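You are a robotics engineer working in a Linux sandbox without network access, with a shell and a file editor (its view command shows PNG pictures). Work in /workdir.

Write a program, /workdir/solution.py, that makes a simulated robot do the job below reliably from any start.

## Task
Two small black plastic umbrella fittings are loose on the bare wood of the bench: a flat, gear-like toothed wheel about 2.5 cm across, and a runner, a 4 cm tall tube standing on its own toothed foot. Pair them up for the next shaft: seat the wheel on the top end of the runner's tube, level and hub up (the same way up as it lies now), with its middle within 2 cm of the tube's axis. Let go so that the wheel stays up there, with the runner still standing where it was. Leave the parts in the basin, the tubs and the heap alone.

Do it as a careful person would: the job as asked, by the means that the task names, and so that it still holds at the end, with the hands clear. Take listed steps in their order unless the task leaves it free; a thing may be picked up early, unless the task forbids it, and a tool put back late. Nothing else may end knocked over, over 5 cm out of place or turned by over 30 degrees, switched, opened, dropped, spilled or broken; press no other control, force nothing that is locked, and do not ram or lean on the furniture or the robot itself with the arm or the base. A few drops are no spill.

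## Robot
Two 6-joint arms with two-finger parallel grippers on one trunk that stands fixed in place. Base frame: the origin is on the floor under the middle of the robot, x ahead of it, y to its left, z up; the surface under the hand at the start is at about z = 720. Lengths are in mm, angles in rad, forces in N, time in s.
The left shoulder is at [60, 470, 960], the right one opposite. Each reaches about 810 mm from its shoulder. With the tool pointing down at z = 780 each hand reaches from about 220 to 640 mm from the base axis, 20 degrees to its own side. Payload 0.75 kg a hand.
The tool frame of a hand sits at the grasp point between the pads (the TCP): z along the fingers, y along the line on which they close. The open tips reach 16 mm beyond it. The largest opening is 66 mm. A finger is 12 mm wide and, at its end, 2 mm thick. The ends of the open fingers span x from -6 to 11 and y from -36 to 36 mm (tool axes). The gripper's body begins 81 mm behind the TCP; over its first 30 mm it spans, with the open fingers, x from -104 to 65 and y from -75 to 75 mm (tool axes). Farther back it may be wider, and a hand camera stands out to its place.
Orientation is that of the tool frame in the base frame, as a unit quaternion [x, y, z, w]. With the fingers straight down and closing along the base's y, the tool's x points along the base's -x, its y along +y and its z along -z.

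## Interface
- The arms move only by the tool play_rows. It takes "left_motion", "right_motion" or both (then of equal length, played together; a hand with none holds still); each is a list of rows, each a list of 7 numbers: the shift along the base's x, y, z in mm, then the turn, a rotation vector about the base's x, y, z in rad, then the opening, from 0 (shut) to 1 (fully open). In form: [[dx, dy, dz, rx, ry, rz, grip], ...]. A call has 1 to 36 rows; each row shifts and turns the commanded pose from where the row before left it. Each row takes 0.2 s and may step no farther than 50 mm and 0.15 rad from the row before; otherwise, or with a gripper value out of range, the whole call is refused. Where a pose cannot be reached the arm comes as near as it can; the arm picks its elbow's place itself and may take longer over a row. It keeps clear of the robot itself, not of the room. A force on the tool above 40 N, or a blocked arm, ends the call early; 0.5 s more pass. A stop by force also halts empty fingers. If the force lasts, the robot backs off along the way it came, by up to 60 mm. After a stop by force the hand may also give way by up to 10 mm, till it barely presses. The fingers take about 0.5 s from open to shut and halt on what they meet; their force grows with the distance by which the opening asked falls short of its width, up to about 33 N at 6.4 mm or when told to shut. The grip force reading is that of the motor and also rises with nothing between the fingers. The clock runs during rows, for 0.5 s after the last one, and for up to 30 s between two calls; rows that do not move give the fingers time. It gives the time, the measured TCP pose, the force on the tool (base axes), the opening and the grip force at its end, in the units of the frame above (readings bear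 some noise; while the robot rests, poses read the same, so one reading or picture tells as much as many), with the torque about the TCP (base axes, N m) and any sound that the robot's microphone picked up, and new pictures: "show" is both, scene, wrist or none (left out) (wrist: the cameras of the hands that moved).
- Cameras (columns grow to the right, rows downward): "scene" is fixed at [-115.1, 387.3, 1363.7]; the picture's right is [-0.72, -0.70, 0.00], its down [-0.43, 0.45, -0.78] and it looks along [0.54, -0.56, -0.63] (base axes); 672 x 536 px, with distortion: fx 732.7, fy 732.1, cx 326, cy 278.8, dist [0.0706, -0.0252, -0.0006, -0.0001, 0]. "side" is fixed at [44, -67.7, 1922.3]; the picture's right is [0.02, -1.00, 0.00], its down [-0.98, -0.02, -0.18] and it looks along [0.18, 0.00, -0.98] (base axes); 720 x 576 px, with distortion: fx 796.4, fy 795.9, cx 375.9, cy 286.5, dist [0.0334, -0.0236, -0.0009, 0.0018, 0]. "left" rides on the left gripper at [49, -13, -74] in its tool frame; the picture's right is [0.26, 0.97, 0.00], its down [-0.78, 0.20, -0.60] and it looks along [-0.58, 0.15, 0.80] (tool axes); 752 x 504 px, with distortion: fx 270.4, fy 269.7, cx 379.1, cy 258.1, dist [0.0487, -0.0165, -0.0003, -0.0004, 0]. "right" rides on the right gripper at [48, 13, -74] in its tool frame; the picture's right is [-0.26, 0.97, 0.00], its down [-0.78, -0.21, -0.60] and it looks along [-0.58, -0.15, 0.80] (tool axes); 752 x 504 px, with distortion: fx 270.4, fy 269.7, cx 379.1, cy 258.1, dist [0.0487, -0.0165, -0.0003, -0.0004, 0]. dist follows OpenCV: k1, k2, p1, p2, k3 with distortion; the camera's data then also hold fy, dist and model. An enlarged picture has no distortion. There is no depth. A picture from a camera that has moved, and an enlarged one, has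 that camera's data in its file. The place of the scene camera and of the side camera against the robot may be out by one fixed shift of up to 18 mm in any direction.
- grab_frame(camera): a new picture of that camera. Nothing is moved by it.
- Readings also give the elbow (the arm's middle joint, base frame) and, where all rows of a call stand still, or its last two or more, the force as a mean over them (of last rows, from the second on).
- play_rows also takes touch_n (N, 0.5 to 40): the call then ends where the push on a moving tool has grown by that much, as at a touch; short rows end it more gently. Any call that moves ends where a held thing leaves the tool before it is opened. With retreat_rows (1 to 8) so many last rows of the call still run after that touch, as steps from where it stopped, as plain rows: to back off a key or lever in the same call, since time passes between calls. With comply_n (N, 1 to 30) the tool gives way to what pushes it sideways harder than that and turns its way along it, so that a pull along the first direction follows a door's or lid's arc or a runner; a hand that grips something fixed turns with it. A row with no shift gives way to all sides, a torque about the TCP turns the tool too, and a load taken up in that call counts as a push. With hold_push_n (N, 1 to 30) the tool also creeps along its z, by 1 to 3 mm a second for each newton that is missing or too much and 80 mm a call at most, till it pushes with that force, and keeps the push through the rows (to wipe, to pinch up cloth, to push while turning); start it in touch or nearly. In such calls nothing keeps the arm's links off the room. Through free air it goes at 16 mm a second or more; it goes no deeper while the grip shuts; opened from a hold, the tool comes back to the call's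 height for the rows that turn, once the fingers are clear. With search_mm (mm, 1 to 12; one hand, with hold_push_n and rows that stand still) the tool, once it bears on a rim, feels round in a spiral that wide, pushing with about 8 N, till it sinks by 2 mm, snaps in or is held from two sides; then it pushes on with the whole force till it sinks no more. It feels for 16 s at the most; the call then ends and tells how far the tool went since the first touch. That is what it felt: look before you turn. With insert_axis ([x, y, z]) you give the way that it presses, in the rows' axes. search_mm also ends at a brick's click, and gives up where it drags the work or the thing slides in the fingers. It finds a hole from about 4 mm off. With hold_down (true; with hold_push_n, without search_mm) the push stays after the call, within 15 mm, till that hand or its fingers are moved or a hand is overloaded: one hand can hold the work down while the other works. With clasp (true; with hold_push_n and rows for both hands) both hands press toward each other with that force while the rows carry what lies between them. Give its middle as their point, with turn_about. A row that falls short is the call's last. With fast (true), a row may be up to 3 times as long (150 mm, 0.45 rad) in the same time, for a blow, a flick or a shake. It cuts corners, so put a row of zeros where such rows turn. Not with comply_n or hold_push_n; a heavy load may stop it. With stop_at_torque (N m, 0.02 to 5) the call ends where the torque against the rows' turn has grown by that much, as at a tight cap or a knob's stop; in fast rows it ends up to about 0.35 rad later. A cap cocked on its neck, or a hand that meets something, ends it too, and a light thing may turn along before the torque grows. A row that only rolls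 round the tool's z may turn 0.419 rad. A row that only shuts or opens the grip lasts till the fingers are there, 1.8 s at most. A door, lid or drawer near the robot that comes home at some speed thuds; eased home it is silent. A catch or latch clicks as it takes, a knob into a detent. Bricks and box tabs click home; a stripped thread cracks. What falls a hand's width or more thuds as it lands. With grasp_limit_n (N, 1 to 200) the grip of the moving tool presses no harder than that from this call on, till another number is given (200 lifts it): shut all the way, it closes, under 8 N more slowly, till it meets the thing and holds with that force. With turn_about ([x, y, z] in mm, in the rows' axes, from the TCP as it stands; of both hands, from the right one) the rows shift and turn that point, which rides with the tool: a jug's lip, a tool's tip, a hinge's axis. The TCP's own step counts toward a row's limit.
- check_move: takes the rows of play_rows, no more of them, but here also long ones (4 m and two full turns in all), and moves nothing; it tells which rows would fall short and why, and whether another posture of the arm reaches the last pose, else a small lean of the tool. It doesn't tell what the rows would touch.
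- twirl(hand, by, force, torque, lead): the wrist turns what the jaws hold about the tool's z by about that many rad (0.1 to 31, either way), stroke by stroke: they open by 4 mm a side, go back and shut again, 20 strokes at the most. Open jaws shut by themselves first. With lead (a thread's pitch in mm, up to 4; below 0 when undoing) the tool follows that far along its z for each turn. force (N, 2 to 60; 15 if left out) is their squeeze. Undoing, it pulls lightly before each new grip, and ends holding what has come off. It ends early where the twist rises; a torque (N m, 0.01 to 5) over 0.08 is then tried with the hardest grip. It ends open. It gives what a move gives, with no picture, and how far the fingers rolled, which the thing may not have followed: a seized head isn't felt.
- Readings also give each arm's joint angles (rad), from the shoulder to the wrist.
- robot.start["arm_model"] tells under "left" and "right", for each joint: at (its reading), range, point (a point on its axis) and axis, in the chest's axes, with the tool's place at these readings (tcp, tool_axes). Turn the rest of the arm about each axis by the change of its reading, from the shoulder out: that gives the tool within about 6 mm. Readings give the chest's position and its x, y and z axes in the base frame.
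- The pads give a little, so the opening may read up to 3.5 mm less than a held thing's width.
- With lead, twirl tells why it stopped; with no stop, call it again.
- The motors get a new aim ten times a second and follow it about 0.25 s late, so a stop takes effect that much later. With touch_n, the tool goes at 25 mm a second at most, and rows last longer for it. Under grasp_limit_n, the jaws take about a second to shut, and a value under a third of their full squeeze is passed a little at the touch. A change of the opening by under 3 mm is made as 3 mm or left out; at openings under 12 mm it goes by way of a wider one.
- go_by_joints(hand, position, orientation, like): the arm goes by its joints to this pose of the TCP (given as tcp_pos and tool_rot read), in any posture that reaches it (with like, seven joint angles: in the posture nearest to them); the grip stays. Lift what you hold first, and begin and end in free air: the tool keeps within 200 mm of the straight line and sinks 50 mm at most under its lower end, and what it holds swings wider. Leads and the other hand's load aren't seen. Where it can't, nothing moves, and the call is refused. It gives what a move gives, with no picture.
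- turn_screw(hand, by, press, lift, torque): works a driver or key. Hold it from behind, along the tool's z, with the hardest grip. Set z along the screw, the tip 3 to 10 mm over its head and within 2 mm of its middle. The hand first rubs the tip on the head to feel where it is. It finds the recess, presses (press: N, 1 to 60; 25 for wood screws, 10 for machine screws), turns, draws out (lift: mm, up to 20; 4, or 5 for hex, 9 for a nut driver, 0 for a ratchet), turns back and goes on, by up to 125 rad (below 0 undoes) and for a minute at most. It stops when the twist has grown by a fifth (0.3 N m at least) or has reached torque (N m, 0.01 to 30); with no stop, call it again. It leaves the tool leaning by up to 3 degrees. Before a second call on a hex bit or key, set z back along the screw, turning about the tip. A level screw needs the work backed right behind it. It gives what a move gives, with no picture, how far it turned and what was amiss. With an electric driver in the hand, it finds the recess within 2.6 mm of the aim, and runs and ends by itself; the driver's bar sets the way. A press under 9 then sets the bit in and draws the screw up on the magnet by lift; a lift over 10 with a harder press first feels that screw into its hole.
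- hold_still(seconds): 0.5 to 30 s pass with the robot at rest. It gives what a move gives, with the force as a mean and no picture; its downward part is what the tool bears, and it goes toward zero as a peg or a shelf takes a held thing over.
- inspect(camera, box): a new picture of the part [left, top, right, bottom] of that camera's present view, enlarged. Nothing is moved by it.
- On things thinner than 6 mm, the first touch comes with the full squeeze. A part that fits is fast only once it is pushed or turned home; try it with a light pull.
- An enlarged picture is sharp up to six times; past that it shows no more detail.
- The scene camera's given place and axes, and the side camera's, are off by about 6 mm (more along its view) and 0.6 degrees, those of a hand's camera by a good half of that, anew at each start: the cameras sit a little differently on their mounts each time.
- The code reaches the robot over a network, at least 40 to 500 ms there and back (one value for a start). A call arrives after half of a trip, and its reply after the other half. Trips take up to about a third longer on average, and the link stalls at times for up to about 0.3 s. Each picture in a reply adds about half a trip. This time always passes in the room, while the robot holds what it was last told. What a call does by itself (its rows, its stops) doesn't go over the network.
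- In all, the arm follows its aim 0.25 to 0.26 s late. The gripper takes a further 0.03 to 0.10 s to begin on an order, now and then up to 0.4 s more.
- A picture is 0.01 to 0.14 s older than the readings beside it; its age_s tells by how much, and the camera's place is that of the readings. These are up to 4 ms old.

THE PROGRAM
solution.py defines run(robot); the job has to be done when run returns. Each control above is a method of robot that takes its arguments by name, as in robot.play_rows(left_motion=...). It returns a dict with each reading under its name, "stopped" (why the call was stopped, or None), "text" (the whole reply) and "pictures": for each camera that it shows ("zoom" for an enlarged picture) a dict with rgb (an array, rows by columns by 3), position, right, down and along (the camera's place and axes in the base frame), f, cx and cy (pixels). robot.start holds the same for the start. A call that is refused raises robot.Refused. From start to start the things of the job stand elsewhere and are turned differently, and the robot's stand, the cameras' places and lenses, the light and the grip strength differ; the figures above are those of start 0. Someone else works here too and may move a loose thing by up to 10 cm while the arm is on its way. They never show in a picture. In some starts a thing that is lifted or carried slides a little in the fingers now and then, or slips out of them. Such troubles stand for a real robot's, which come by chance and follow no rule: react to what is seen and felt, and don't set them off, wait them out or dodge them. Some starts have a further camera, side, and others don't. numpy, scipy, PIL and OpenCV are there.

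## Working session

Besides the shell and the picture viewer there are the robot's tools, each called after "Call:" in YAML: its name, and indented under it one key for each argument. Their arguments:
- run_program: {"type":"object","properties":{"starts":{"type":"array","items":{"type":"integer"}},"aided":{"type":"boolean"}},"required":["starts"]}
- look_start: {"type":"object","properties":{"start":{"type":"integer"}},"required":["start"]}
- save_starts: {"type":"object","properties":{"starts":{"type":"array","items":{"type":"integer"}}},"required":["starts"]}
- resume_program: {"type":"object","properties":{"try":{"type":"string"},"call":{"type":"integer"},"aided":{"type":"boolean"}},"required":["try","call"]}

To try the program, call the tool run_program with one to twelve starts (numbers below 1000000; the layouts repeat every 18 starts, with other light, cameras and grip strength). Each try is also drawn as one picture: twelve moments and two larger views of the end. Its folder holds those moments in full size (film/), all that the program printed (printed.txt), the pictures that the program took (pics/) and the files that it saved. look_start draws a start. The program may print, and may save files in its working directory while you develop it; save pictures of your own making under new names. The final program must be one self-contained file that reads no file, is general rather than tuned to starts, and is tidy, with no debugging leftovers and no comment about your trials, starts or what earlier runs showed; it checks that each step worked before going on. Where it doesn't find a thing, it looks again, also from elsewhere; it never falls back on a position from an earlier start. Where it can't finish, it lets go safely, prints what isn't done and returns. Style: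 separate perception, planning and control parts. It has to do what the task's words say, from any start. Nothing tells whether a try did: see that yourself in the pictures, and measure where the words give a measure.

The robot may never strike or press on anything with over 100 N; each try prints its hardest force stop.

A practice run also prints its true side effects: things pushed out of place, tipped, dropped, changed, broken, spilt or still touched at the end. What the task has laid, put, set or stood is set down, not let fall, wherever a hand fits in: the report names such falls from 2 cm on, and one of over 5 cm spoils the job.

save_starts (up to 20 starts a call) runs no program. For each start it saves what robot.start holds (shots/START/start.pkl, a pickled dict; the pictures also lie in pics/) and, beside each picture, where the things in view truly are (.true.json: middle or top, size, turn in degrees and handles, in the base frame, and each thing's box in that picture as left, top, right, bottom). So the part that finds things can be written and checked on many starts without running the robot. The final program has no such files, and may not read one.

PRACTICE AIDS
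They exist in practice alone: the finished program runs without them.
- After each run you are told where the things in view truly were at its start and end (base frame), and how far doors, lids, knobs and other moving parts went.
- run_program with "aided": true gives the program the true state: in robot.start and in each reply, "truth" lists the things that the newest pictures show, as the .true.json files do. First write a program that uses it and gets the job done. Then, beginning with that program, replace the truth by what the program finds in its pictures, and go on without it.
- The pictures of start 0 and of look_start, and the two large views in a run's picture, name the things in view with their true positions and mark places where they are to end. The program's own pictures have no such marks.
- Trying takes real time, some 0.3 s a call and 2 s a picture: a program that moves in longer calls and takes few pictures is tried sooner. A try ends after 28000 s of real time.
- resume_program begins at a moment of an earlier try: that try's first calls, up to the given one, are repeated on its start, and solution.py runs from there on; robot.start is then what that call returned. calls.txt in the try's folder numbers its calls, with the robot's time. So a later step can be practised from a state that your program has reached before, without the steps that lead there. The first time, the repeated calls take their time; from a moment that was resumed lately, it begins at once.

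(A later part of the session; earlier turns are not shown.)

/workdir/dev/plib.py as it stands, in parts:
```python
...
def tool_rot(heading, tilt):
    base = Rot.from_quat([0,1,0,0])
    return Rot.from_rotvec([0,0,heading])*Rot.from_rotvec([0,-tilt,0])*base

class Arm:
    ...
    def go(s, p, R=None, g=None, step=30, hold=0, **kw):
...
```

Call:
run_program:
  starts: [6]
  aided: true

```text
start 6: the program ran to its end; ended at 49 s after 62 calls; force stops 0; side effects: none; picture: runs/003_start6/film.png
truly, at the start (base frame, mm): fallen notch middle [456.0, 98.0, 726.0], turned -104.0 degrees; upright runner in the heap middle [472.0, 37.0, 742.0], turned 146.0 degrees; umbrella rib middle [575.0, 133.0, 721.0], turned -90.0 degrees; umbrella rib middle [593.0, 129.0, 721.0], turned -90.0 degrees; spare end of the long tie wire middle [595.0, -179.0, 720.0], turned to 0.0 degrees (shut -130.0, open 130.0); stretcher middle [578.0, -11.0, 721.0], turned to 0.0 degrees (shut 0.0, open 165.0); umbrella rib middle [609.0, 125.0, 721.0], turned -90.0 degrees; spare end of the long tie wire middle [615.0, -179.0, 720.0], turned to 0.0 degrees (shut -130.0, open 130.0); stretcher middle [596.0, -15.0, 721.0], turned to 0.0 degrees (shut 0.0, open 165.0); umbrella rib middle [627.0, 133.0, 721.0], turned -90.0 degrees; spare end of the long tie wire middle [615.0, -196.0, 720.0], turned to -0.0 degrees (shut -130.0, open 130.0); spare end of the tie wire of the set middle [356.0, 452.0, 721.0], turned -175.0 degrees; stretcher middle [612.0, -19.0, 721.0], turned to 0.0 degrees (shut 0.0, open 165.0); umbrella rib middle [643.0, 129.0, 721.0], turned -90.0 degrees; spare end of the tie wire of the set middle [339.0, 450.0, 721.0], turned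 to -0.0 degrees (shut -130.0, open 130.0); spare end of the tie wire of the set middle [323.0, 449.0, 721.0], turned to -0.0 degrees (shut -130.0, open 130.0)
truly, at the end (base frame, mm): fallen notch middle [456.0, 98.0, 726.0], turned -104.0 degrees; upright runner in the heap middle [472.0, 37.0, 742.0], turned 146.0 degrees; umbrella rib middle [575.0, 133.0, 721.0], turned -90.0 degrees; stretcher middle [578.0, -11.0, 721.0], turned to 0.0 degrees (shut 0.0, open 165.0); umbrella rib middle [593.0, 129.0, 721.0], turned -90.0 degrees; stretcher middle [596.0, -15.0, 721.0], turned to 0.0 degrees (shut 0.0, open 165.0); umbrella rib middle [609.0, 125.0, 721.0], turned -90.0 degrees; stretcher middle [612.0, -19.0, 721.0], turned to 0.0 degrees (shut 0.0, open 165.0); umbrella rib middle [627.0, 133.0, 721.0], turned -90.0 degrees; stretcher middle [630.0, -11.0, 721.0], turned to 0.0 degrees (shut 0.0, open 165.0); umbrella rib middle [643.0, 129.0, 721.0], turned -90.0 degrees; stretcher middle [646.0, -15.0, 721.0], turned to 0.0 degrees (shut 0.0, open 165.0); umbrella rib middle [661.0, 125.0, 721.0], turned -90.0 degrees; stretcher middle [664.0, -19.0, 721.0], turned to 0.0 degrees (shut 0.0, open 165.0); umbrella rib middle [677.0, 133.0, 721.0], turned -90.0 degrees; stretcher middle [680.0, -11.0, 721.0], turned to 0.0 degrees (shut 0.0, open 165.0)
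truly, parts that move: spare end of the long tie wire turns from -130 (shut) to 130 (open) degrees: 0 at the start, 0 to 0 on the way, 0 at the end; stretcher turns from 0 (shut) to 165 (open) degrees: 0 at the start, 0 to 0 on the way, 0 at the end; spare end of the long tie wire turns from -130 (shut) to 130 (open) degrees: 0 at the start, 0 to 0 on the way, 0 at the end; stretcher turns from 0 (shut) to 165 (open) degrees: 0 at the start, 0 to 0 on the way, 0 at the end; spare end of the long tie wire turns from -130 (shut) to 130 (open) degrees: -0 at the start, -0 to -0 on the way, -0 at the end; stretcher turns from 0 (shut) to 165 (open) degrees: 0 at the start, 0 to 0 on the way, 0 at the end; spare end of the tie wire of the set turns from -130 (shut) to 130 (open) degrees: -0 at the start, -0 to -0 on the way, -0 at the end; spare end of the tie wire of the set turns from -130 (shut) to 130 (open) degrees: -0 at the start, -0 to -0 on the way, -0 at the end
t 32.4 cmd [461.21  51.49 797.  ] err [-2.01  1.41  1.  ] rot [-0.43  0.26 -0.3 ] F [-5.5, 5.3, 2.3] w 66.1 0.1 None
t 33.2 cmd [460.21  51.49 797.  ] err [-0.91  1.51  0.8 ] rot [-0.43  0.26 -0.3 ] F [3.3, -3.3, 3.7] w 66.1 0.1 None
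t 34.0 cmd [459.21  51.49 797.  ] err [-0.11  1.61  0.6 ] rot [-0.43  0.26 -0.3 ] F [3.1, -3.7, 2.9] w 66.1 0.1 None
t 34.8 cmd [458.21  51.49 797.  ] err [0.59 1.81 0.4 ] rot [-0.42  0.5  -0.44] F [6.4, -4.8, 2.5] w 66.1 0.0 None
t 35.6 cmd [456.21  51.49 797.  ] err [ 1.29  2.41 -1.4 ] rot [-0.28  0.59 -0.28] F [7.0, -6.0, 1.6] w 66.1 0.0 None
t 36.4 cmd [454.21  51.49 797.  ] err [ 0.39  2.41 -3.5 ] rot [-0.25  0.73 -0.14] F [5.9, -5.0, 0.4] w 66.1 0.1 None
t 37.2 cmd [454.21  53.49 797.  ] err [-1.21  1.91 -6.  ] rot [-0.07  0.74 -0.38] F [8.5, -9.3, -1.3] w 66.1 0.0 None
t 38.0 cmd [454.21  55.49 797.  ] err [-2.11  1.91 -8.  ] rot [ 0.14  0.9  -0.48] F [8.0, -9.1, -1.7] w 66.1 0.0 None
t 38.8 cmd [454.21  57.49 797.  ] err [ -2.61   3.01 -10.9 ] rot [ 0.34  1.08 -0.43] F [10.3, -10.4, -2.6] w 66.1 0.1 None
t 39.6 cmd [454.21  55.49 797.  ] err [ -2.71   5.11 -10.8 ] rot [ 0.34  1.08 -0.43] F [-1.2, 1.6, -2.5] w 66.1 0.2 None
t 40.4 cmd [454.21  53.49 797.  ] err [ -3.31   5.71 -10.1 ] rot [ 0.31  1.12 -0.18] F [-6.9, 7.4, -2.5] w 66.1 0.1 None
t 41.2 cmd [454.21  51.49 797.  ] err [-3.51  6.01 -9.  ] rot [ 0.16  1.06 -0.2 ] F [-7.1, 8.0, -1.4] w 66.1 0.0 None
t 42.0 cmd [454.21  51.49 799.  ] err [ -3.81   5.71 -10.1 ] rot [ 0.35  1.23 -0.19] F [-7.8, 8.1, -1.9] w 66.1 0.0 None
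t 42.8 cmd [454.21  51.49 801.  ] err [ -4.11   5.91 -12.1 ] rot [ 0.42  1.32 -0.31] F [-6.1, 6.9, -2.9] w 66.1 0.0 None
t 43.6 cmd [454.21  51.49 803.  ] err [ -3.51   5.31 -13.  ] rot [ 0.57  1.38 -0.29] F [-6.2, 6.1, -4.7] w 66.1 0.1 None
t 44.4 cmd [454.21  51.49 805.  ] err [ -3.61   5.31 -14.8 ] rot [ 0.57  1.38 -0.29] F [-2.0, 2.7, -4.4] w 66.1 0.2 None
t 45.2 cmd [454.21  51.49 803.  ] err [ -3.51   5.21 -12.5 ] rot [ 0.57  1.38 -0.29] F [1.2, -0.4, -3.2] w 66.1 0.0 None
t 46.0 cmd [454.21  51.49 801.  ] err [ -3.11   4.91 -10.3 ] rot [ 0.42  1.32 -0.31] F [-0.1, 1.7, -1.7] w 66.1 0.1 None
t 46.8 cmd [454.21  51.49 799.  ] err [-2.61  4.41 -7.7 ] rot [ 0.15  1.04 -0.24] F [2.6, -2.9, -1.0] w 66.1 0.0 None
t 47.6 cmd [454.21  51.49 797.  ] err [-1.61  3.31 -4.9 ] rot [-0.08  0.78 -0.23] F [6.0, -5.7, 0.7] w 66.1 0.1 None
t 48.6 cmd [454.21  51.49 857.  ] err [ -5.71   6.81 -25.  ] rot [ 1.11  2.02 -0.37] F [-0.7, 0.7, -7.9] w 66.1 0.0 None
```

```bash
cd /workdir; head -48 runs/003_start6/printed.txt | cut -c1-170; ls runs/003_start6/pics; python3 -c "
import pickle,numpy as np,cv2
o=pickle.load(open('runs/003_start6/probe.pkl','rb'))
ims=[cv2.resize(r['pictures']['zoom']['rgb'][:,:,::-1],(672,538)) for r in o[:4]]
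cv2.imwrite('dev/a.png',np.vstack([np.hstack(ims[:2]),np.hstack(ims[2:])]))
ims=[o[4]['pictures']['left']['rgb'],o[5]['pictures']['zoom']['rgb'],o[6]['pictures']['left']['rgb'],o[7]['pictures']['zoom']['rgb']]
print([i.shape for i in ims])
ims=[cv2.resize(i[:,:,::-1],(752,504)) for i in ims]
cv2.imwrite('dev/b.png',np.vstack([np.hstack(ims[:2]),np.hstack(ims[2:])]))
"
```

```text
t 2.8 cmd [441.42 111.69 830.  ] err [1.68 0.71 8.1 ] rot [-0.95  0.15 -0.15] F [2.6, -2.4, 4.6] w 66.1 0.0 None
t 3.8 cmd [441.42 111.69 781.  ] err [ 1.48 -0.59  5.9 ] rot [-1.06  0.19 -0.18] F [2.4, -2.2, 5.1] w 66.1 0.1 None
time_s: 3.8
left_tcp_pos: [442.9, 111.1, 786.9]
left_tool_rot: [0.359, 0.907, -0.089, 0.203]
left_ft_force: [2.4, -2.2, 5.1]
left_ft_torque: [0.21, 0.14, -0.05]
left_gripper_width: 66.1
left_grasp_force: 0.1
left_joint angles: [0.745, 0.607, 0.0, 1.719, 0.054, 0.372, -0.054]
left_elbow: [222.1, 320.8, 1172.9]
right_tcp_pos: [398.6, -122.1, 910.8]
right_tool_rot: [-0.001, 1.0, -0.005, -0.005]
right_ft_force: [1.6, 1.4, 0.8]
right_ft_torque: [-0.2, 0.14, 0.0]
right_gripper_width: 66.1
right_grasp_force: 0.0
right_joint angles: [0.799, 0.515, 0.0, 1.328, 0.002, 1.312, 0.796]
right_elbow: [198.9, -327.0, 1192.0]
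left joints allow a turn about the tool's z of: [2.967, -3.142]
chest position: [-0.1, 0.0, 960.2]
chest axes: [[1.0, 0.0, 0.0], [0.0, 1.0, 0.0], [0.0, 0.0, 1.0]]
t 4.8 cmd [441.42 111.69 781.  ] err [ 0.98 -0.29  4.9 ] rot [-1.08  0.2  -0.07] F [2.8, -2.4, 6.0] w 66.1 0.1 None
t 5.7 cmd [442.42 111.69 781.  ] err [-0.22 -0.29  4.6 ] rot [-1.06  0.19 -0.18] F [-0.2, -0.8, 5.1] w 66.1 0.0 None
t 6.4 cmd [443.42 111.69 781.  ] err [-1.42 -0.39  4.3 ] rot [-1.    0.26 -0.33] F [-6.1, 4.8, 3.9] w 66.1 0.0 None
t 7.2 cmd [444.42 111.69 781.  ] err [-2.32  0.51  3.8 ] rot [-0.92  0.35 -0.55] F [-9.1, 6.8, 3.2] w 66.1 0.2 None
t 8.1 cmd [445.42 111.69 781.  ] err [-3.22  0.81  3.5 ] rot [-0.87  0.45 -0.56] F [-9.6, 6.9, 4.3] w 66.1 0.0 None
t 8.9 cmd [444.42 111.69 781.  ] err [-2.02  0.71  3.5 ] rot [-0.87  0.45 -0.56] F [-6.6, 5.9, 3.2] w 66.1 0.2 None
t 9.7 cmd [443.42 111.69 781.  ] err [-1.02  0.81  3.5 ] rot [-0.87  0.45 -0.56] F [-2.4, 1.6, 3.8] w 66.1 0.0 None
t 10.5 cmd [442.42 111.69 781.  ] err [-0.12  0.81  3.3 ] rot [-0.78  0.44 -0.39] F [0.0, 0.6, 3.7] w 66.1 0.1 None
t 11.3 cmd [441.42 111.69 781.  ] err [-0.02  0.51  2.9 ] rot [-0.87  0.59 -0.32] F [5.2, -2.2, 3.6] w 66.1 0.1 None
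t 12.1 cmd [439.42 111.69 781.  ] err [0.88 0.71 1.7 ] rot [-0.77  0.55 -0.3 ] F [5.9, -4.3, 2.4] w 66.1 0.1 None
t 12.9 cmd [437.42 111.69 781.  ] err [1.18 1.61 0.3 ] rot [-0.72  0.68 -0.26] F [7.2, -4.5, 2.3] w 66.1 0.0 None
t 13.7 cmd [437.42 113.69 781.  ] err [ 0.28  0.91 -1.2 ] rot [-0.57  0.74 -0.25] F [6.8, -5.7, -0.7] w 66.1 0.1 None
t 14.5 cmd [437.42 115.69 781.  ] err [-0.92  1.31 -3.  ] rot [-0.26  0.86 -0.33] F [7.0, -7.9, -1.0] w 66.1 0.1 None
t 15.3 cmd [437.42 117.69 781.  ] err [-1.92  1.61 -5.  ] rot [-0.15  1.06 -0.45] F [7.7, -7.9, -1.6] w 66.1 0.1 None
t 16.1 cmd [437.42 115.69 781.  ] err [-2.02  3.81 -5.2 ] rot [-0.06  1.05 -0.28] F [-0.9, 0.8, -3.1] w 66.1 0.2 None
t 16.9 cmd [437.42 113.69 781.  ] err [-2.42  5.51 -5.1 ] rot [-0.08  1.06 -0.18] F [-3.5, 4.1, -2.3] w 66.1 0.1 None
t 17.7 cmd [437.42 111.69 781.  ] err [-2.72  6.61 -4.9 ] rot [-0.11  1.07 -0.07] F [-7.7, 7.4, 0.2] w 66.1 0.0 None
t 18.5 cmd [437.42 111.69 783.  ] err [-2.82  5.71 -6.2 ] rot [-0.11  1.07 -0.07] F [-5.8, 6.5, -1.4] w 66.1 0.0 None
t 19.3 cmd [437.42 111.69 785.  ] err [-3.32  5.01 -7.5 ] rot [-0.07  1.17 -0.08] F [-2.3, 4.1, -3.1] w 66.1 0.1 None
t 20.1 cmd [437.42 111.69 787.  ] err [ -3.82   5.71 -10.2 ] rot [ 0.05  1.39 -0.16] F [0.3, 0.7, -5.7] w 66.1 0.0 None
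t 20.9 cmd [437.42 111.69 789.  ] err [ -4.22   6.01 -12.2 ] rot [ 0.23  1.56 -0.16] F [3.3, -2.2, -6.9] w 66.1 0.1 None
t 21.7 cmd [437.42 111.69 787.  ] err [ -4.22   5.91 -10.1 ] rot [ 0.34  1.52 -0.13] F [2.1, -0.6, -5.3] w 66.1 0.1 None
t 22.5 cmd [437.42 111.69 785.  ] err [-3.52  5.61 -7.3 ] rot [ 0.1   1.23 -0.17] F [0.8, 1.8, -1.6] w 66.1 0.1 None
t 23.3 cmd [437.42 111.69 783.  ] err [-2.92  4.81 -5.  ] rot [-0.04  1.16 -0.18] F [-0.7, 1.5, -0.1] w 66.1 0.1 None
t 24.1 cmd [437.42 111.69 781.  ] err [-2.62  4.41 -2.7 ] rot [-0.23  1.   -0.19] F [-4.2, 5.5, 1.7] w 66.1 0.1 None
t 25.1 cmd [437.42 111.69 841.  ] err [ -3.22   4.41 -16.9 ] rot [ 0.74  2.09 -0.37] F [-2.3, 1.0, -8.6] w 66.1 0.0 None
000_left.json
000_left.png
000_right.json
000_right.png
000_scene.json
000_scene.png
000_side.json
000_side.png
001_zoom.json
001_zoom.png
002_zoom.json
002_zoom.png
003_zoom.json
003_zoom.png
004_zoom.json
004_zoom.png
006_left.json
006_left.png
006_scene.json
006_scene.png
007_zoom.json
007_zoom.png
039_left.json
039_left.png
039_scene.json
039_scene.png
040_zoom.json
040_zoom.png
[(504, 752, 3), (503, 752, 3), (504, 752, 3), (503, 752, 3)]
```

View /workdir/dev/a.png

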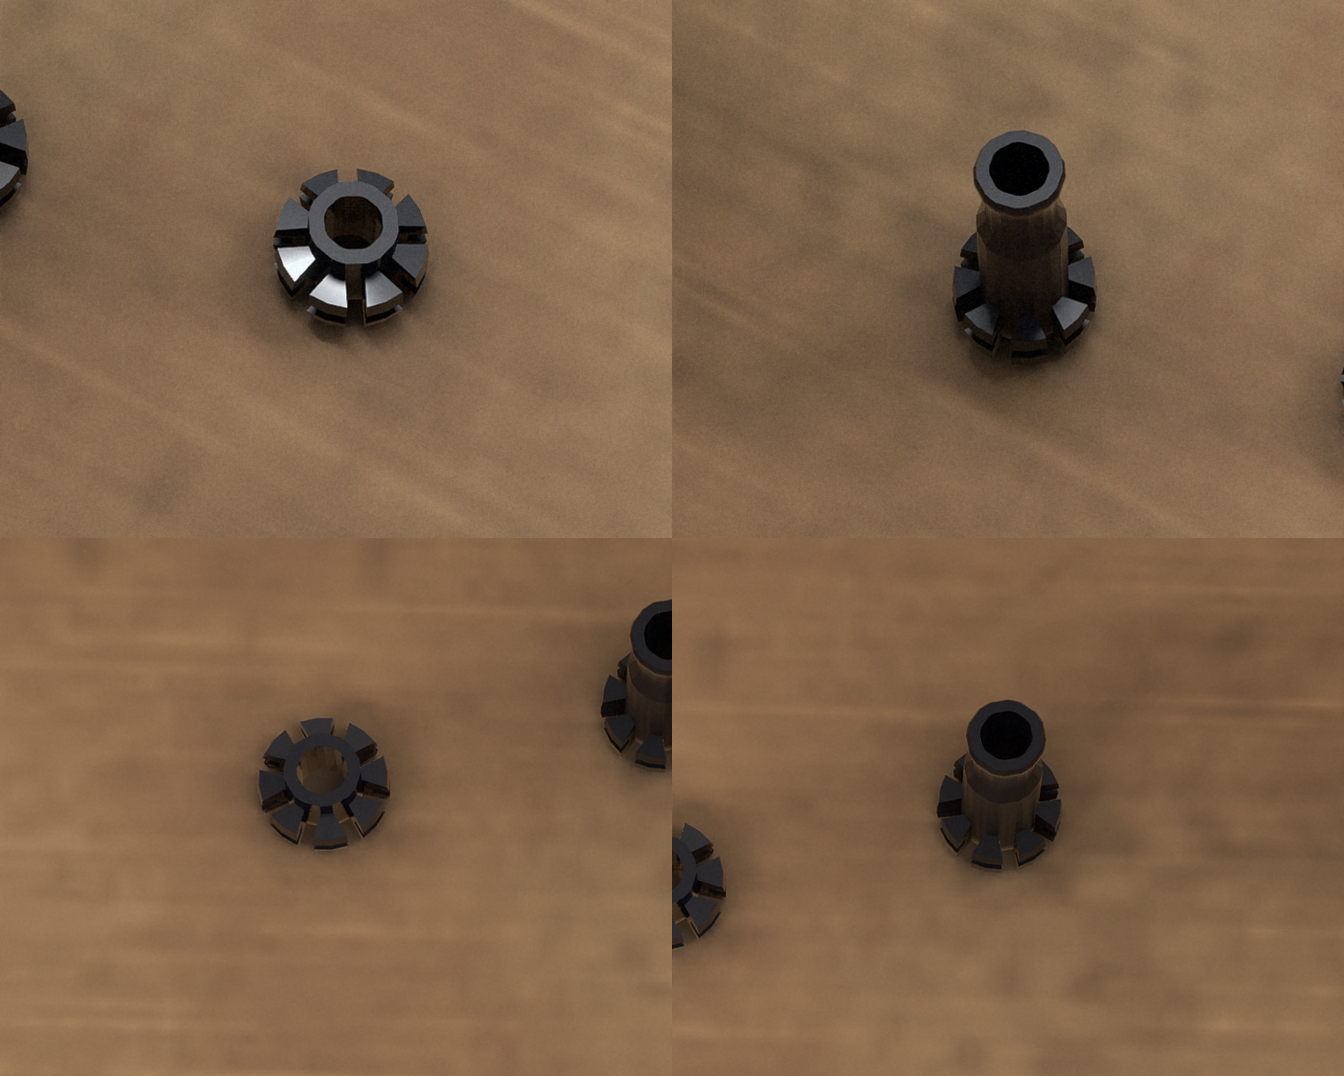

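View /workdir/dev/b.png

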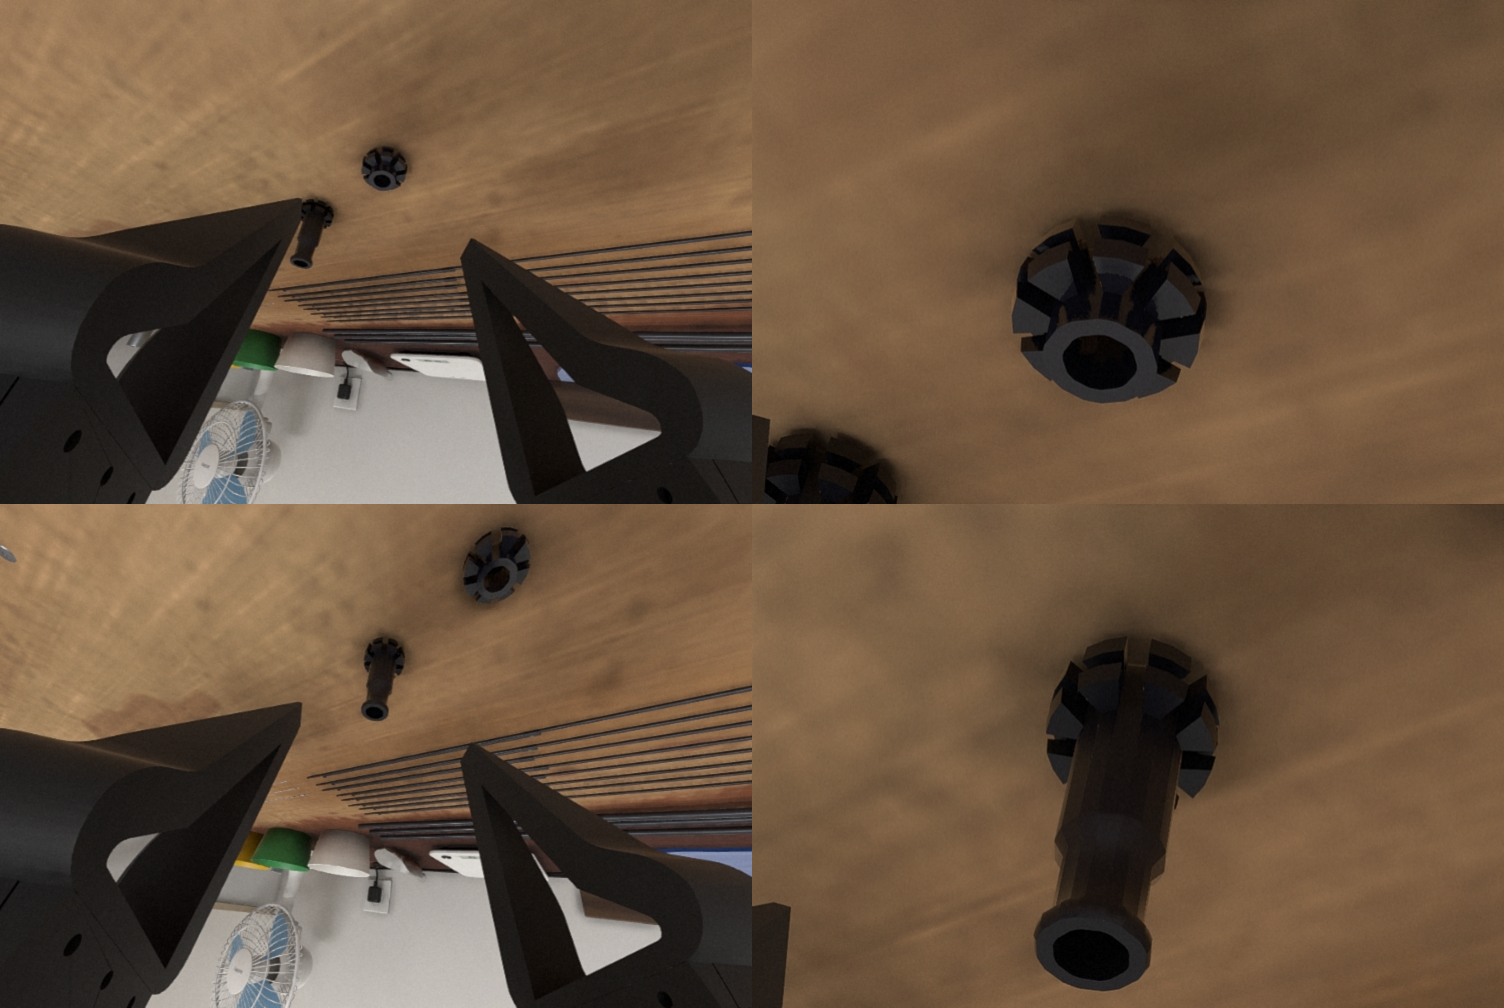

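```bash
cd /workdir; cat >> dev/plib.py <<'EOF'

class Kin:
    def __init__(s, start, h):
        m = start['arm_model'][h]; idx=[0,1,3,4,5,6]
        s.idx=idx
        o = np.array(start['chest position']); A = np.array(start['chest axes']).T
        s.q0 = np.array(m['at'])[idx]; s.pt = np.array(m['point'])[idx]@A.T+o; s.ax = np.array(m['axis'])[idx]@A.T
        s.ax /= np.linalg.norm(s.ax,axis=1)[:,None]
        s.p0 = A@np.array(m['tcp'])+o; s.R0 = Rot.from_matrix(A@np.array(m['tool_axes']).T)
        s.rng = np.array(m['range'])[idx]
    def fk(s,q):
        R=np.eye(3); t=np.zeros(3); P=[];X=[]
        for i in range(6):
            P.append(R@s.pt[i]+t); X.append(R@s.ax[i])
            Ri=Rot.from_rotvec(s.ax[i]*(q[i]-s.q0[i])).as_matrix()
            t=t+R@(s.pt[i]-Ri@s.pt[i]); R=R@Ri
        p=R@s.p0+t
        J=np.array([np.r_[np.cross(X[i],p-P[i]),X[i]] for i in range(6)]).T
        return p, Rot.from_matrix(R)*s.R0, J
    def ik(s,p,R,q):
        q=np.array(q,float)
        for _ in range(50):
            pp,RR,J=s.fk(q)
            e=np.r_[p-pp,200*(R*RR.inv()).as_rotvec()]
            if np.abs(e).max()<1e-3: break
            J=J*np.array([1,1,1,200,200,200])[:,None]
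            d=np.linalg.solve(J.T@J+1.0*np.eye(6),J.T@e)
            q+=d*min(1,0.3/np.abs(d).max())
        return q
EOF
cat > dev/p2.py <<'EOF'
def run(robot):
    s = robot.start
    log=[]
    rng=np.random.default_rng(0)
    for h,sg in (('left',1),('right',-1)):
        a = Arm(robot,h); k=Kin(s,h)
        home=(a.p.copy(),a.R)
        sh = np.array([60,470.*sg])
        X=np.array([400,60*sg,830.])
        hd = np.arctan2(*(X[:2]-sh)[::-1])
        Rt = tool_rot(hd, np.radians(12))
        def rec(tag): log.append(dict(h=h,tag=tag,p=a.p.copy(),R=a.R.as_quat(),r={k:v for k,v in a.last.items() if k not in('pictures','truth','text')}))
        a.go(X,Rt,hold=2); rec('go')
        q=k.ik(X,Rt,k.q0)
        for j in range(6):
            st=[0.003,0.008,0.005,0.008,0.008,0.008][j]
            for d in [1]*8+[-1]*14+[1]*6:
                q[j]+=d*st
                p,R,_=k.fk(q); a.go(p,R); rec('j%d'%j)
        for i in range(4):
            a.go(a.p); rec('wait')
        for d in [-30,-5,-5,-2,-2,-2,-1,-1,-1,0,0,30,5,5,2,2,2,0,0]:
            a.go(a.p+[0,0,d]); rec('z')
        a.go(*home)
    pickle.dump((s['arm_model'],{k:v for k,v in s.items() if k!='pictures'},log), open('probe.pkl','wb'))
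EOF
sed -e "s/^        print('t %.1f'.*$//" dev/plib.py > dev/plibq.py; cat dev/plibq.py dev/p2.py > solution.py
```

```text
(no output)
```

Call:
run_program:
  starts: [6,15]

```text
start 6: the program ran to its end; ended at 320 s after 386 calls; force stops 0; side effects: none; picture: runs/004_start6/film.png
truly, at the start (base frame, mm): fallen notch middle [456.0, 98.0, 726.0], turned -104.0 degrees; upright runner in the heap middle [472.0, 37.0, 742.0], turned 146.0 degrees; umbrella rib middle [575.0, 133.0, 721.0], turned -90.0 degrees; umbrella rib middle [593.0, 129.0, 721.0], turned -90.0 degrees; spare end of the long tie wire middle [595.0, -179.0, 720.0], turned to 0.0 degrees (shut -130.0, open 130.0); stretcher middle [578.0, -11.0, 721.0], turned to 0.0 degrees (shut 0.0, open 165.0); umbrella rib middle [609.0, 125.0, 721.0], turned -90.0 degrees; spare end of the long tie wire middle [615.0, -179.0, 720.0], turned to 0.0 degrees (shut -130.0, open 130.0); stretcher middle [596.0, -15.0, 721.0], turned to 0.0 degrees (shut 0.0, open 165.0); umbrella rib middle [627.0, 133.0, 721.0], turned -90.0 degrees; spare end of the long tie wire middle [615.0, -196.0, 720.0], turned to -0.0 degrees (shut -130.0, open 130.0); spare end of the tie wire of the set middle [356.0, 452.0, 721.0], turned -175.0 degrees; stretcher middle [612.0, -19.0, 721.0], turned to 0.0 degrees (shut 0.0, open 165.0); umbrella rib middle [643.0, 129.0, 721.0], turned -90.0 degrees; spare end of the tie wire of the set middle [339.0, 450.0, 721.0], turned to -0.0 degrees (shut -130.0, open 130.0); spare end of the tie wire of the set middle [323.0, 449.0, 721.0], turned to -0.0 degrees (shut -130.0, open 130.0)
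truly, at the end (base frame, mm): fallen notch middle [456.0, 98.0, 726.0], turned -104.0 degrees; upright runner in the heap middle [472.0, 37.0, 742.0], turned 146.0 degrees; umbrella rib middle [575.0, 133.0, 721.0], turned -90.0 degrees; spare end of the long tie wire middle [595.0, -179.0, 720.0], turned to 0.0 degrees (shut -130.0, open 130.0); stretcher middle [578.0, -11.0, 721.0], turned to 0.0 degrees (shut 0.0, open 165.0); umbrella rib middle [593.0, 129.0, 721.0], turned -90.0 degrees; spare end of the long tie wire middle [615.0, -179.0, 720.0], turned to 0.0 degrees (shut -130.0, open 130.0); stretcher middle [596.0, -15.0, 721.0], turned to 0.0 degrees (shut 0.0, open 165.0); umbrella rib middle [609.0, 125.0, 721.0], turned -90.0 degrees; spare end of the long tie wire middle [615.0, -196.0, 720.0], turned to -0.0 degrees (shut -130.0, open 130.0); umbrella rib middle [627.0, 133.0, 721.0], turned -90.0 degrees; stretcher middle [612.0, -19.0, 721.0], turned to 0.0 degrees (shut 0.0, open 165.0); spare end of the tie wire of the set middle [356.0, 452.0, 721.0], turned -175.0 degrees; spare end of the tie wire of the set middle [339.0, 450.0, 721.0], turned to -0.0 degrees (shut -130.0, open 130.0); umbrella rib middle [643.0, 129.0, 721.0], turned -90.0 degrees; spare end of the tie wire of the set middle [323.0, 449.0, 721.0], turned to -0.0 degrees (shut -130.0, open 130.0)
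truly, parts that move: spare end of the long tie wire turns from -130 (shut) to 130 (open) degrees: 0 at the start, 0 to 0 on the way, 0 at the end; stretcher turns from 0 (shut) to 165 (open) degrees: 0 at the start, 0 to 0 on the way, 0 at the end; spare end of the long tie wire turns from -130 (shut) to 130 (open) degrees: 0 at the start, 0 to 0 on the way, 0 at the end; stretcher turns from 0 (shut) to 165 (open) degrees: 0 at the start, 0 to 0 on the way, 0 at the end; spare end of the long tie wire turns from -130 (shut) to 130 (open) degrees: -0 at the start, -0 to -0 on the way, -0 at the end; stretcher turns from 0 (shut) to 165 (open) degrees: 0 at the start, 0 to 0 on the way, 0 at the end; spare end of the tie wire of the set turns from -130 (shut) to 130 (open) degrees: -0 at the start, -0 to -0 on the way, -0 at the end; spare end of the tie wire of the set turns from -130 (shut) to 130 (open) degrees: -0 at the start, -0 to -0 on the way, -0 at the end

start 15: the program ran to its end; ended at 379 s after 386 calls; force stops 0; side effects: none; picture: runs/004_start15/film.png
truly, at the start (base frame, mm): fallen notch middle [304.0, -101.0, 726.0], turned 64.0 degrees; upright runner in the heap middle [338.0, -154.0, 742.0], turned 139.0 degrees; spare end of the long tie wire middle [477.0, -411.0, 720.0], turned -89.0 degrees; spare end of the long tie wire middle [475.0, -314.0, 720.0], turned 91.0 degrees; spare end of the long tie wire middle [475.0, -296.0, 720.0], turned to -0.0 degrees (shut -130.0, open 130.0); spare end of the long tie wire middle [475.0, -279.0, 720.0], turned to 0.0 degrees (shut -130.0, open 130.0); umbrella rib middle [475.0, 33.0, 721.0], turned -90.0 degrees; handle of the blue end nippers middle [504.0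, -543.0, 725.0], turned to 15.0 degrees (shut 0.0, open 15.0); umbrella rib middle [493.0, 29.0, 721.0], turned -90.0 degrees; stretcher middle [478.0, -111.0, 721.0], turned to 0.0 degrees (shut 0.0, open 165.0); blue end nippers middle [522.0, -550.0, 725.0], turned -118.0 degrees; umbrella rib middle [509.0, 25.0, 721.0], turned -90.0 degrees; stretcher middle [496.0, -115.0, 721.0], turned to 0.0 degrees (shut 0.0, open 165.0); umbrella rib middle [527.0, 33.0, 721.0], turned -90.0 degrees; stretcher middle [512.0, -119.0, 721.0], turned to 0.0 degrees (shut 0.0, open 165.0); green tub middle [670.0, -490.0, 753.0], turned -90.0 degrees
truly, at the end (base frame, mm): fallen notch middle [304.0, -101.0, 726.0], turned 64.0 degrees; upright runner in the heap middle [338.0, -154.0, 742.0], turned 139.0 degrees; spare end of the long tie wire middle [475.0, -314.0, 720.0], turned 91.0 degrees; spare end of the long tie wire middle [475.0, -296.0, 720.0], turned to -0.0 degrees (shut -130.0, open 130.0); spare end of the long tie wire middle [475.0, -279.0, 720.0], turned to 0.0 degrees (shut -130.0, open 130.0); spare end of the long tie wire middle [495.0, -279.0, 720.0], turned to 0.0 degrees (shut -130.0, open 130.0); handle of the blue end nippers middle [504.0, -543.0, 725.0], turned to 15.0 degrees (shut 0.0, open 15.0); umbrella rib middle [475.0, 33.0, 721.0], turned -90.0 degrees; blue end nippers middle [522.0, -550.0, 725.0], turned -118.0 degrees; umbrella rib middle [493.0, 29.0, 721.0], turned -90.0 degrees; stretcher middle [478.0, -111.0, 721.0], turned to 0.0 degrees (shut 0.0, open 165.0); umbrella rib middle [509.0, 25.0, 721.0], turned -90.0 degrees; stretcher middle [496.0, -115.0, 721.0], turned to 0.0 degrees (shut 0.0, open 165.0); umbrella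 rib middle [527.0, 33.0, 721.0], turned -90.0 degrees; stretcher middle [512.0, -119.0, 721.0], turned to 0.0 degrees (shut 0.0, open 165.0); green tub middle [670.0, -490.0, 753.0], turned -90.0 degrees
truly, parts that move: spare end of the long tie wire turns from -130 (shut) to 130 (open) degrees: -0 at the start, -0 to -0 on the way, -0 at the end; spare end of the long tie wire turns from -130 (shut) to 130 (open) degrees: 0 at the start, 0 to 0 on the way, 0 at the end; handle of the blue end nippers turns from 0 (shut) to 15 (open) degrees: 15 at the start, 15 to 15 on the way, 15 at the end; stretcher turns from 0 (shut) to 165 (open) degrees: 0 at the start, 0 to 0 on the way, 0 at the end; stretcher turns from 0 (shut) to 165 (open) degrees: 0 at the start, 0 to 0 on the way, 0 at the end; stretcher turns from 0 (shut) to 165 (open) degrees: 0 at the start, 0 to 0 on the way, 0 at the end; stretcher turns from 0 (shut) to 165 (open) degrees: 0 at the start, 0 to 0 on the way, 0 at the end; stretcher turns from 0 (shut) to 165 (open) degrees: 0 at the start, 0 to 0 on the way, 0 at the end
```

```bash
cd /workdir; python3 -c "import matplotlib; print(matplotlib.__version__)"; cat > dev/an2.py <<'EOF'
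exec(open('dev/plib.py').read())
import matplotlib; matplotlib.use('Agg'); import matplotlib.pyplot as plt
fig,ax=plt.subplots(4,6,figsize=(20,11))
row=0
for run in ['004_start6','004_start15']:
    am,s,log=pickle.load(open(f'runs/{run}/probe.pkl','rb'))
    for h in ['left','right']:
        k=Kin(s,h); L=[l for l in log if l['h']==h]
        qc=[];qm=[];qr=[];fe=[]
        for l in L:
            q=np.array(l['r'][h+'_joint angles'])[k.idx]; qr.append(q)
            qc.append(k.ik(l['p'],Rot.from_quat(l['R']),q))
            fe.append(k.fk(q)[0]-l['r'][h+'_tcp_pos'])
        qc=np.array(qc);qr=np.array(qr); fe=np.array(fe)
        print(run,h,'fk err',fe.mean(0),fe.std(0), 'q',qr[0])
        for j in range(6):
            ax[row,j].plot((qc[:,j]-qc[0,j])*1000,'.-',ms=3); ax[row,j].plot((qr[:,j]-qc[0,j])*1000,'.-',ms=3); ax[row,j].grid()
        row+=1
plt.tight_layout(); plt.savefig('dev/a.png',dpi=95)
EOF
python3 dev/an2.py
```

```text
Traceback (most recent call last):
  File "<string>", line 1, in <module>
    import matplotlib; print(matplotlib.__version__)
    ^^^^^^^^^^^^^^^^^
ModuleNotFoundError: No module named 'matplotlib'
Traceback (most recent call last):
  File "/workdir/dev/an2.py", line 2, in <module>
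    import matplotlib; matplotlib.use('Agg'); import matplotlib.pyplot as plt
    ^^^^^^^^^^^^^^^^^
ModuleNotFoundError: No module named 'matplotlib'
```

View /workdir/dev/a.png

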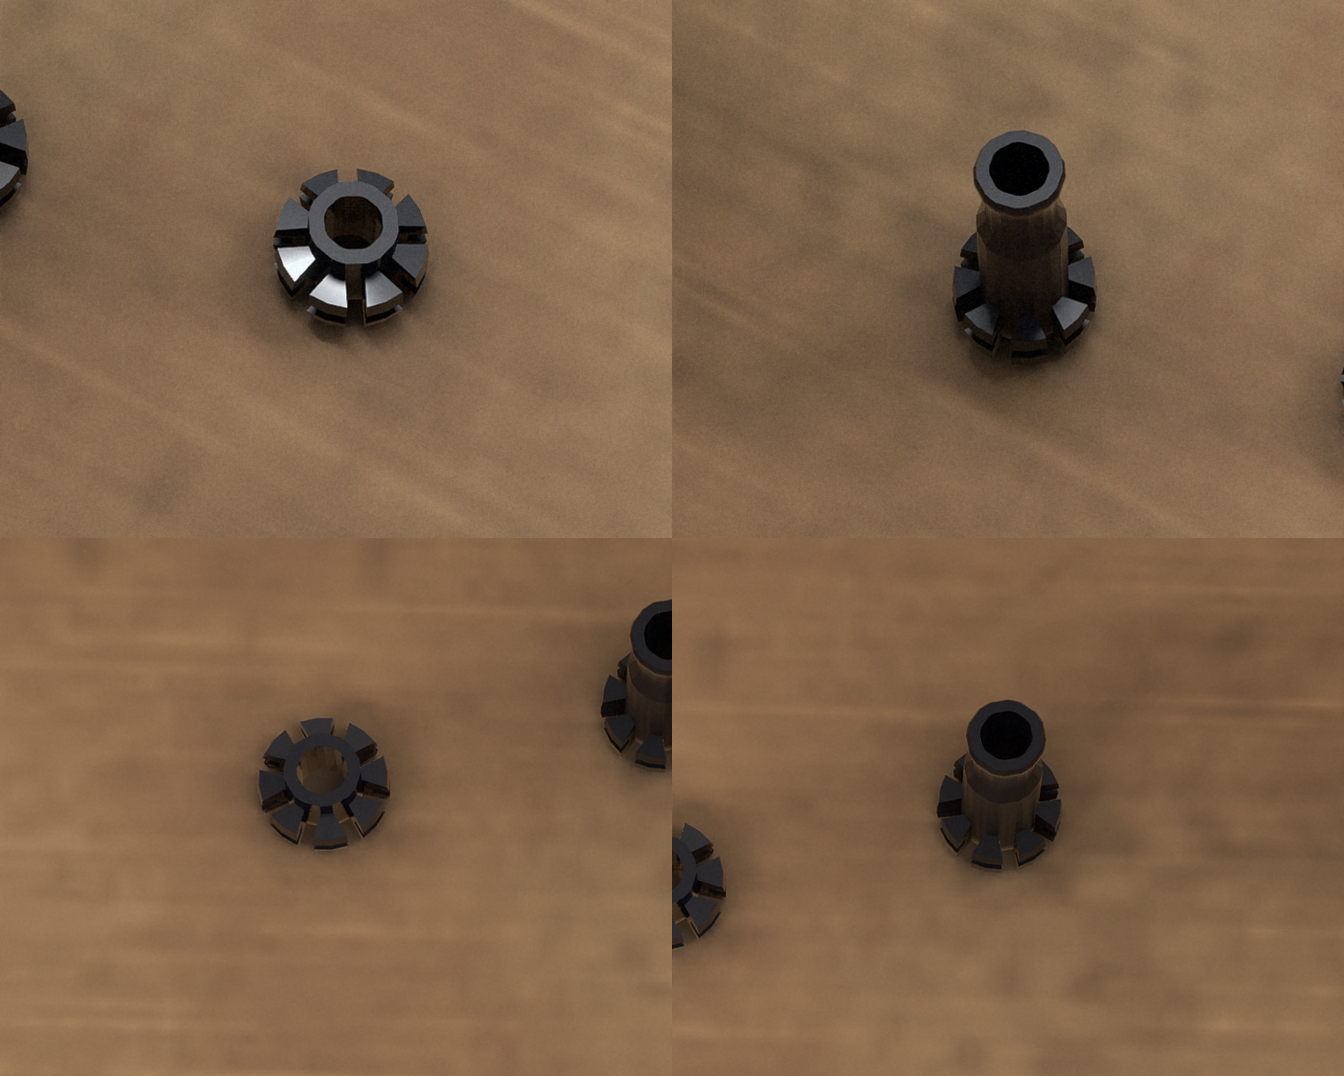

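```bash
cd /workdir; cat > dev/plot.py <<'EOF'
import numpy as np, cv2
COL=[(200,80,0),(0,0,220),(0,150,0),(150,0,150),(0,150,200),(80,80,80)]
def plot(series,w=330,h=240,title='',x=None):
    im=np.full((h,w,3),255,np.uint8)
    lo=min(np.min(s) for s in series); hi=max(np.max(s) for s in series); hi+=1e-9
    st=10**np.floor(np.log10((hi-lo)/2)); 
    if (hi-lo)/st>8: st*=2
    Y=lambda v:int(h-10-(v-lo)/(hi-lo)*(h-25))
    for v in np.arange(np.ceil(lo/st)*st,hi,st):
        cv2.line(im,(0,Y(v)),(w,Y(v)),(220,220,220)); cv2.putText(im,'%g'%round(v,4),(0,Y(v)),0,0.35,(0,0,0))
    for s,c in zip(series,COL):
        xs=np.arange(len(s)) if x is None else np.array(x)
        X=25+(xs-xs.min())/(np.ptp(xs)+1e-9)*(w-30)
        pts=np.array([[a,Y(v)] for a,v in zip(X,s)],np.int32)
        cv2.polylines(im,[pts],False,c,1,cv2.LINE_AA)
    cv2.putText(im,title,(40,12),0,0.4,(0,0,0)); cv2.rectangle(im,(0,0),(w-1,h-1),(0,0,0))
    return im
EOF
cat > dev/an2.py <<'EOF'
exec(open('dev/plib.py').read()); exec(open('dev/plot.py').read())
rows=[]
for run in ['004_start6','004_start15']:
    am,s,log=pickle.load(open(f'runs/{run}/probe.pkl','rb'))
    for h in ['left','right']:
        k=Kin(s,h); L=[l for l in log if l['h']==h]
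        qc=[];qm=[];qr=[];fe=[]
        for l in L:
            q=np.array(l['r'][h+'_joint angles'])[k.idx]; qr.append(q)
            qc.append(k.ik(l['p'],Rot.from_quat(l['R']),q))
            fe.append(k.fk(q)[0]-l['r'][h+'_tcp_pos'])
        qc=np.array(qc);qr=np.array(qr); fe=np.array(fe)
        print(run,h,'fk err',fe.mean(0),fe.std(0), 'q',qr[0])
        rows.append(np.hstack([plot([(qc[:,j]-qc[0,j])*1000,(qr[:,j]-qc[0,j])*1000,(qc[:,j]-qr[:,j])*1000],title=f'{run} {h} {j}') for j in range(6)]))
cv2.imwrite('dev/a.png',np.vstack(rows))
EOF
python3 dev/an2.py
```

```text
004_start6 left fk err [-0.16 -0.22  0.23] [0.28 0.3  0.33] q [ 0.87  0.62  1.44  0.02  0.87 -0.02]
004_start6 right fk err [-0.1  -0.06  0.1 ] [0.3  0.28 0.34] q [ 0.87  0.62  1.42  0.02  0.89 -0.02]
004_start15 left fk err [-0.03 -0.09  0.18] [0.29 0.29 0.36] q [ 0.87  0.66  1.41  0.03  0.9  -0.02]
004_start15 right fk err [-0.1  -0.12  0.17] [0.24 0.26 0.36] q [ 0.87  0.64  1.42  0.01  0.88 -0.  ]
```

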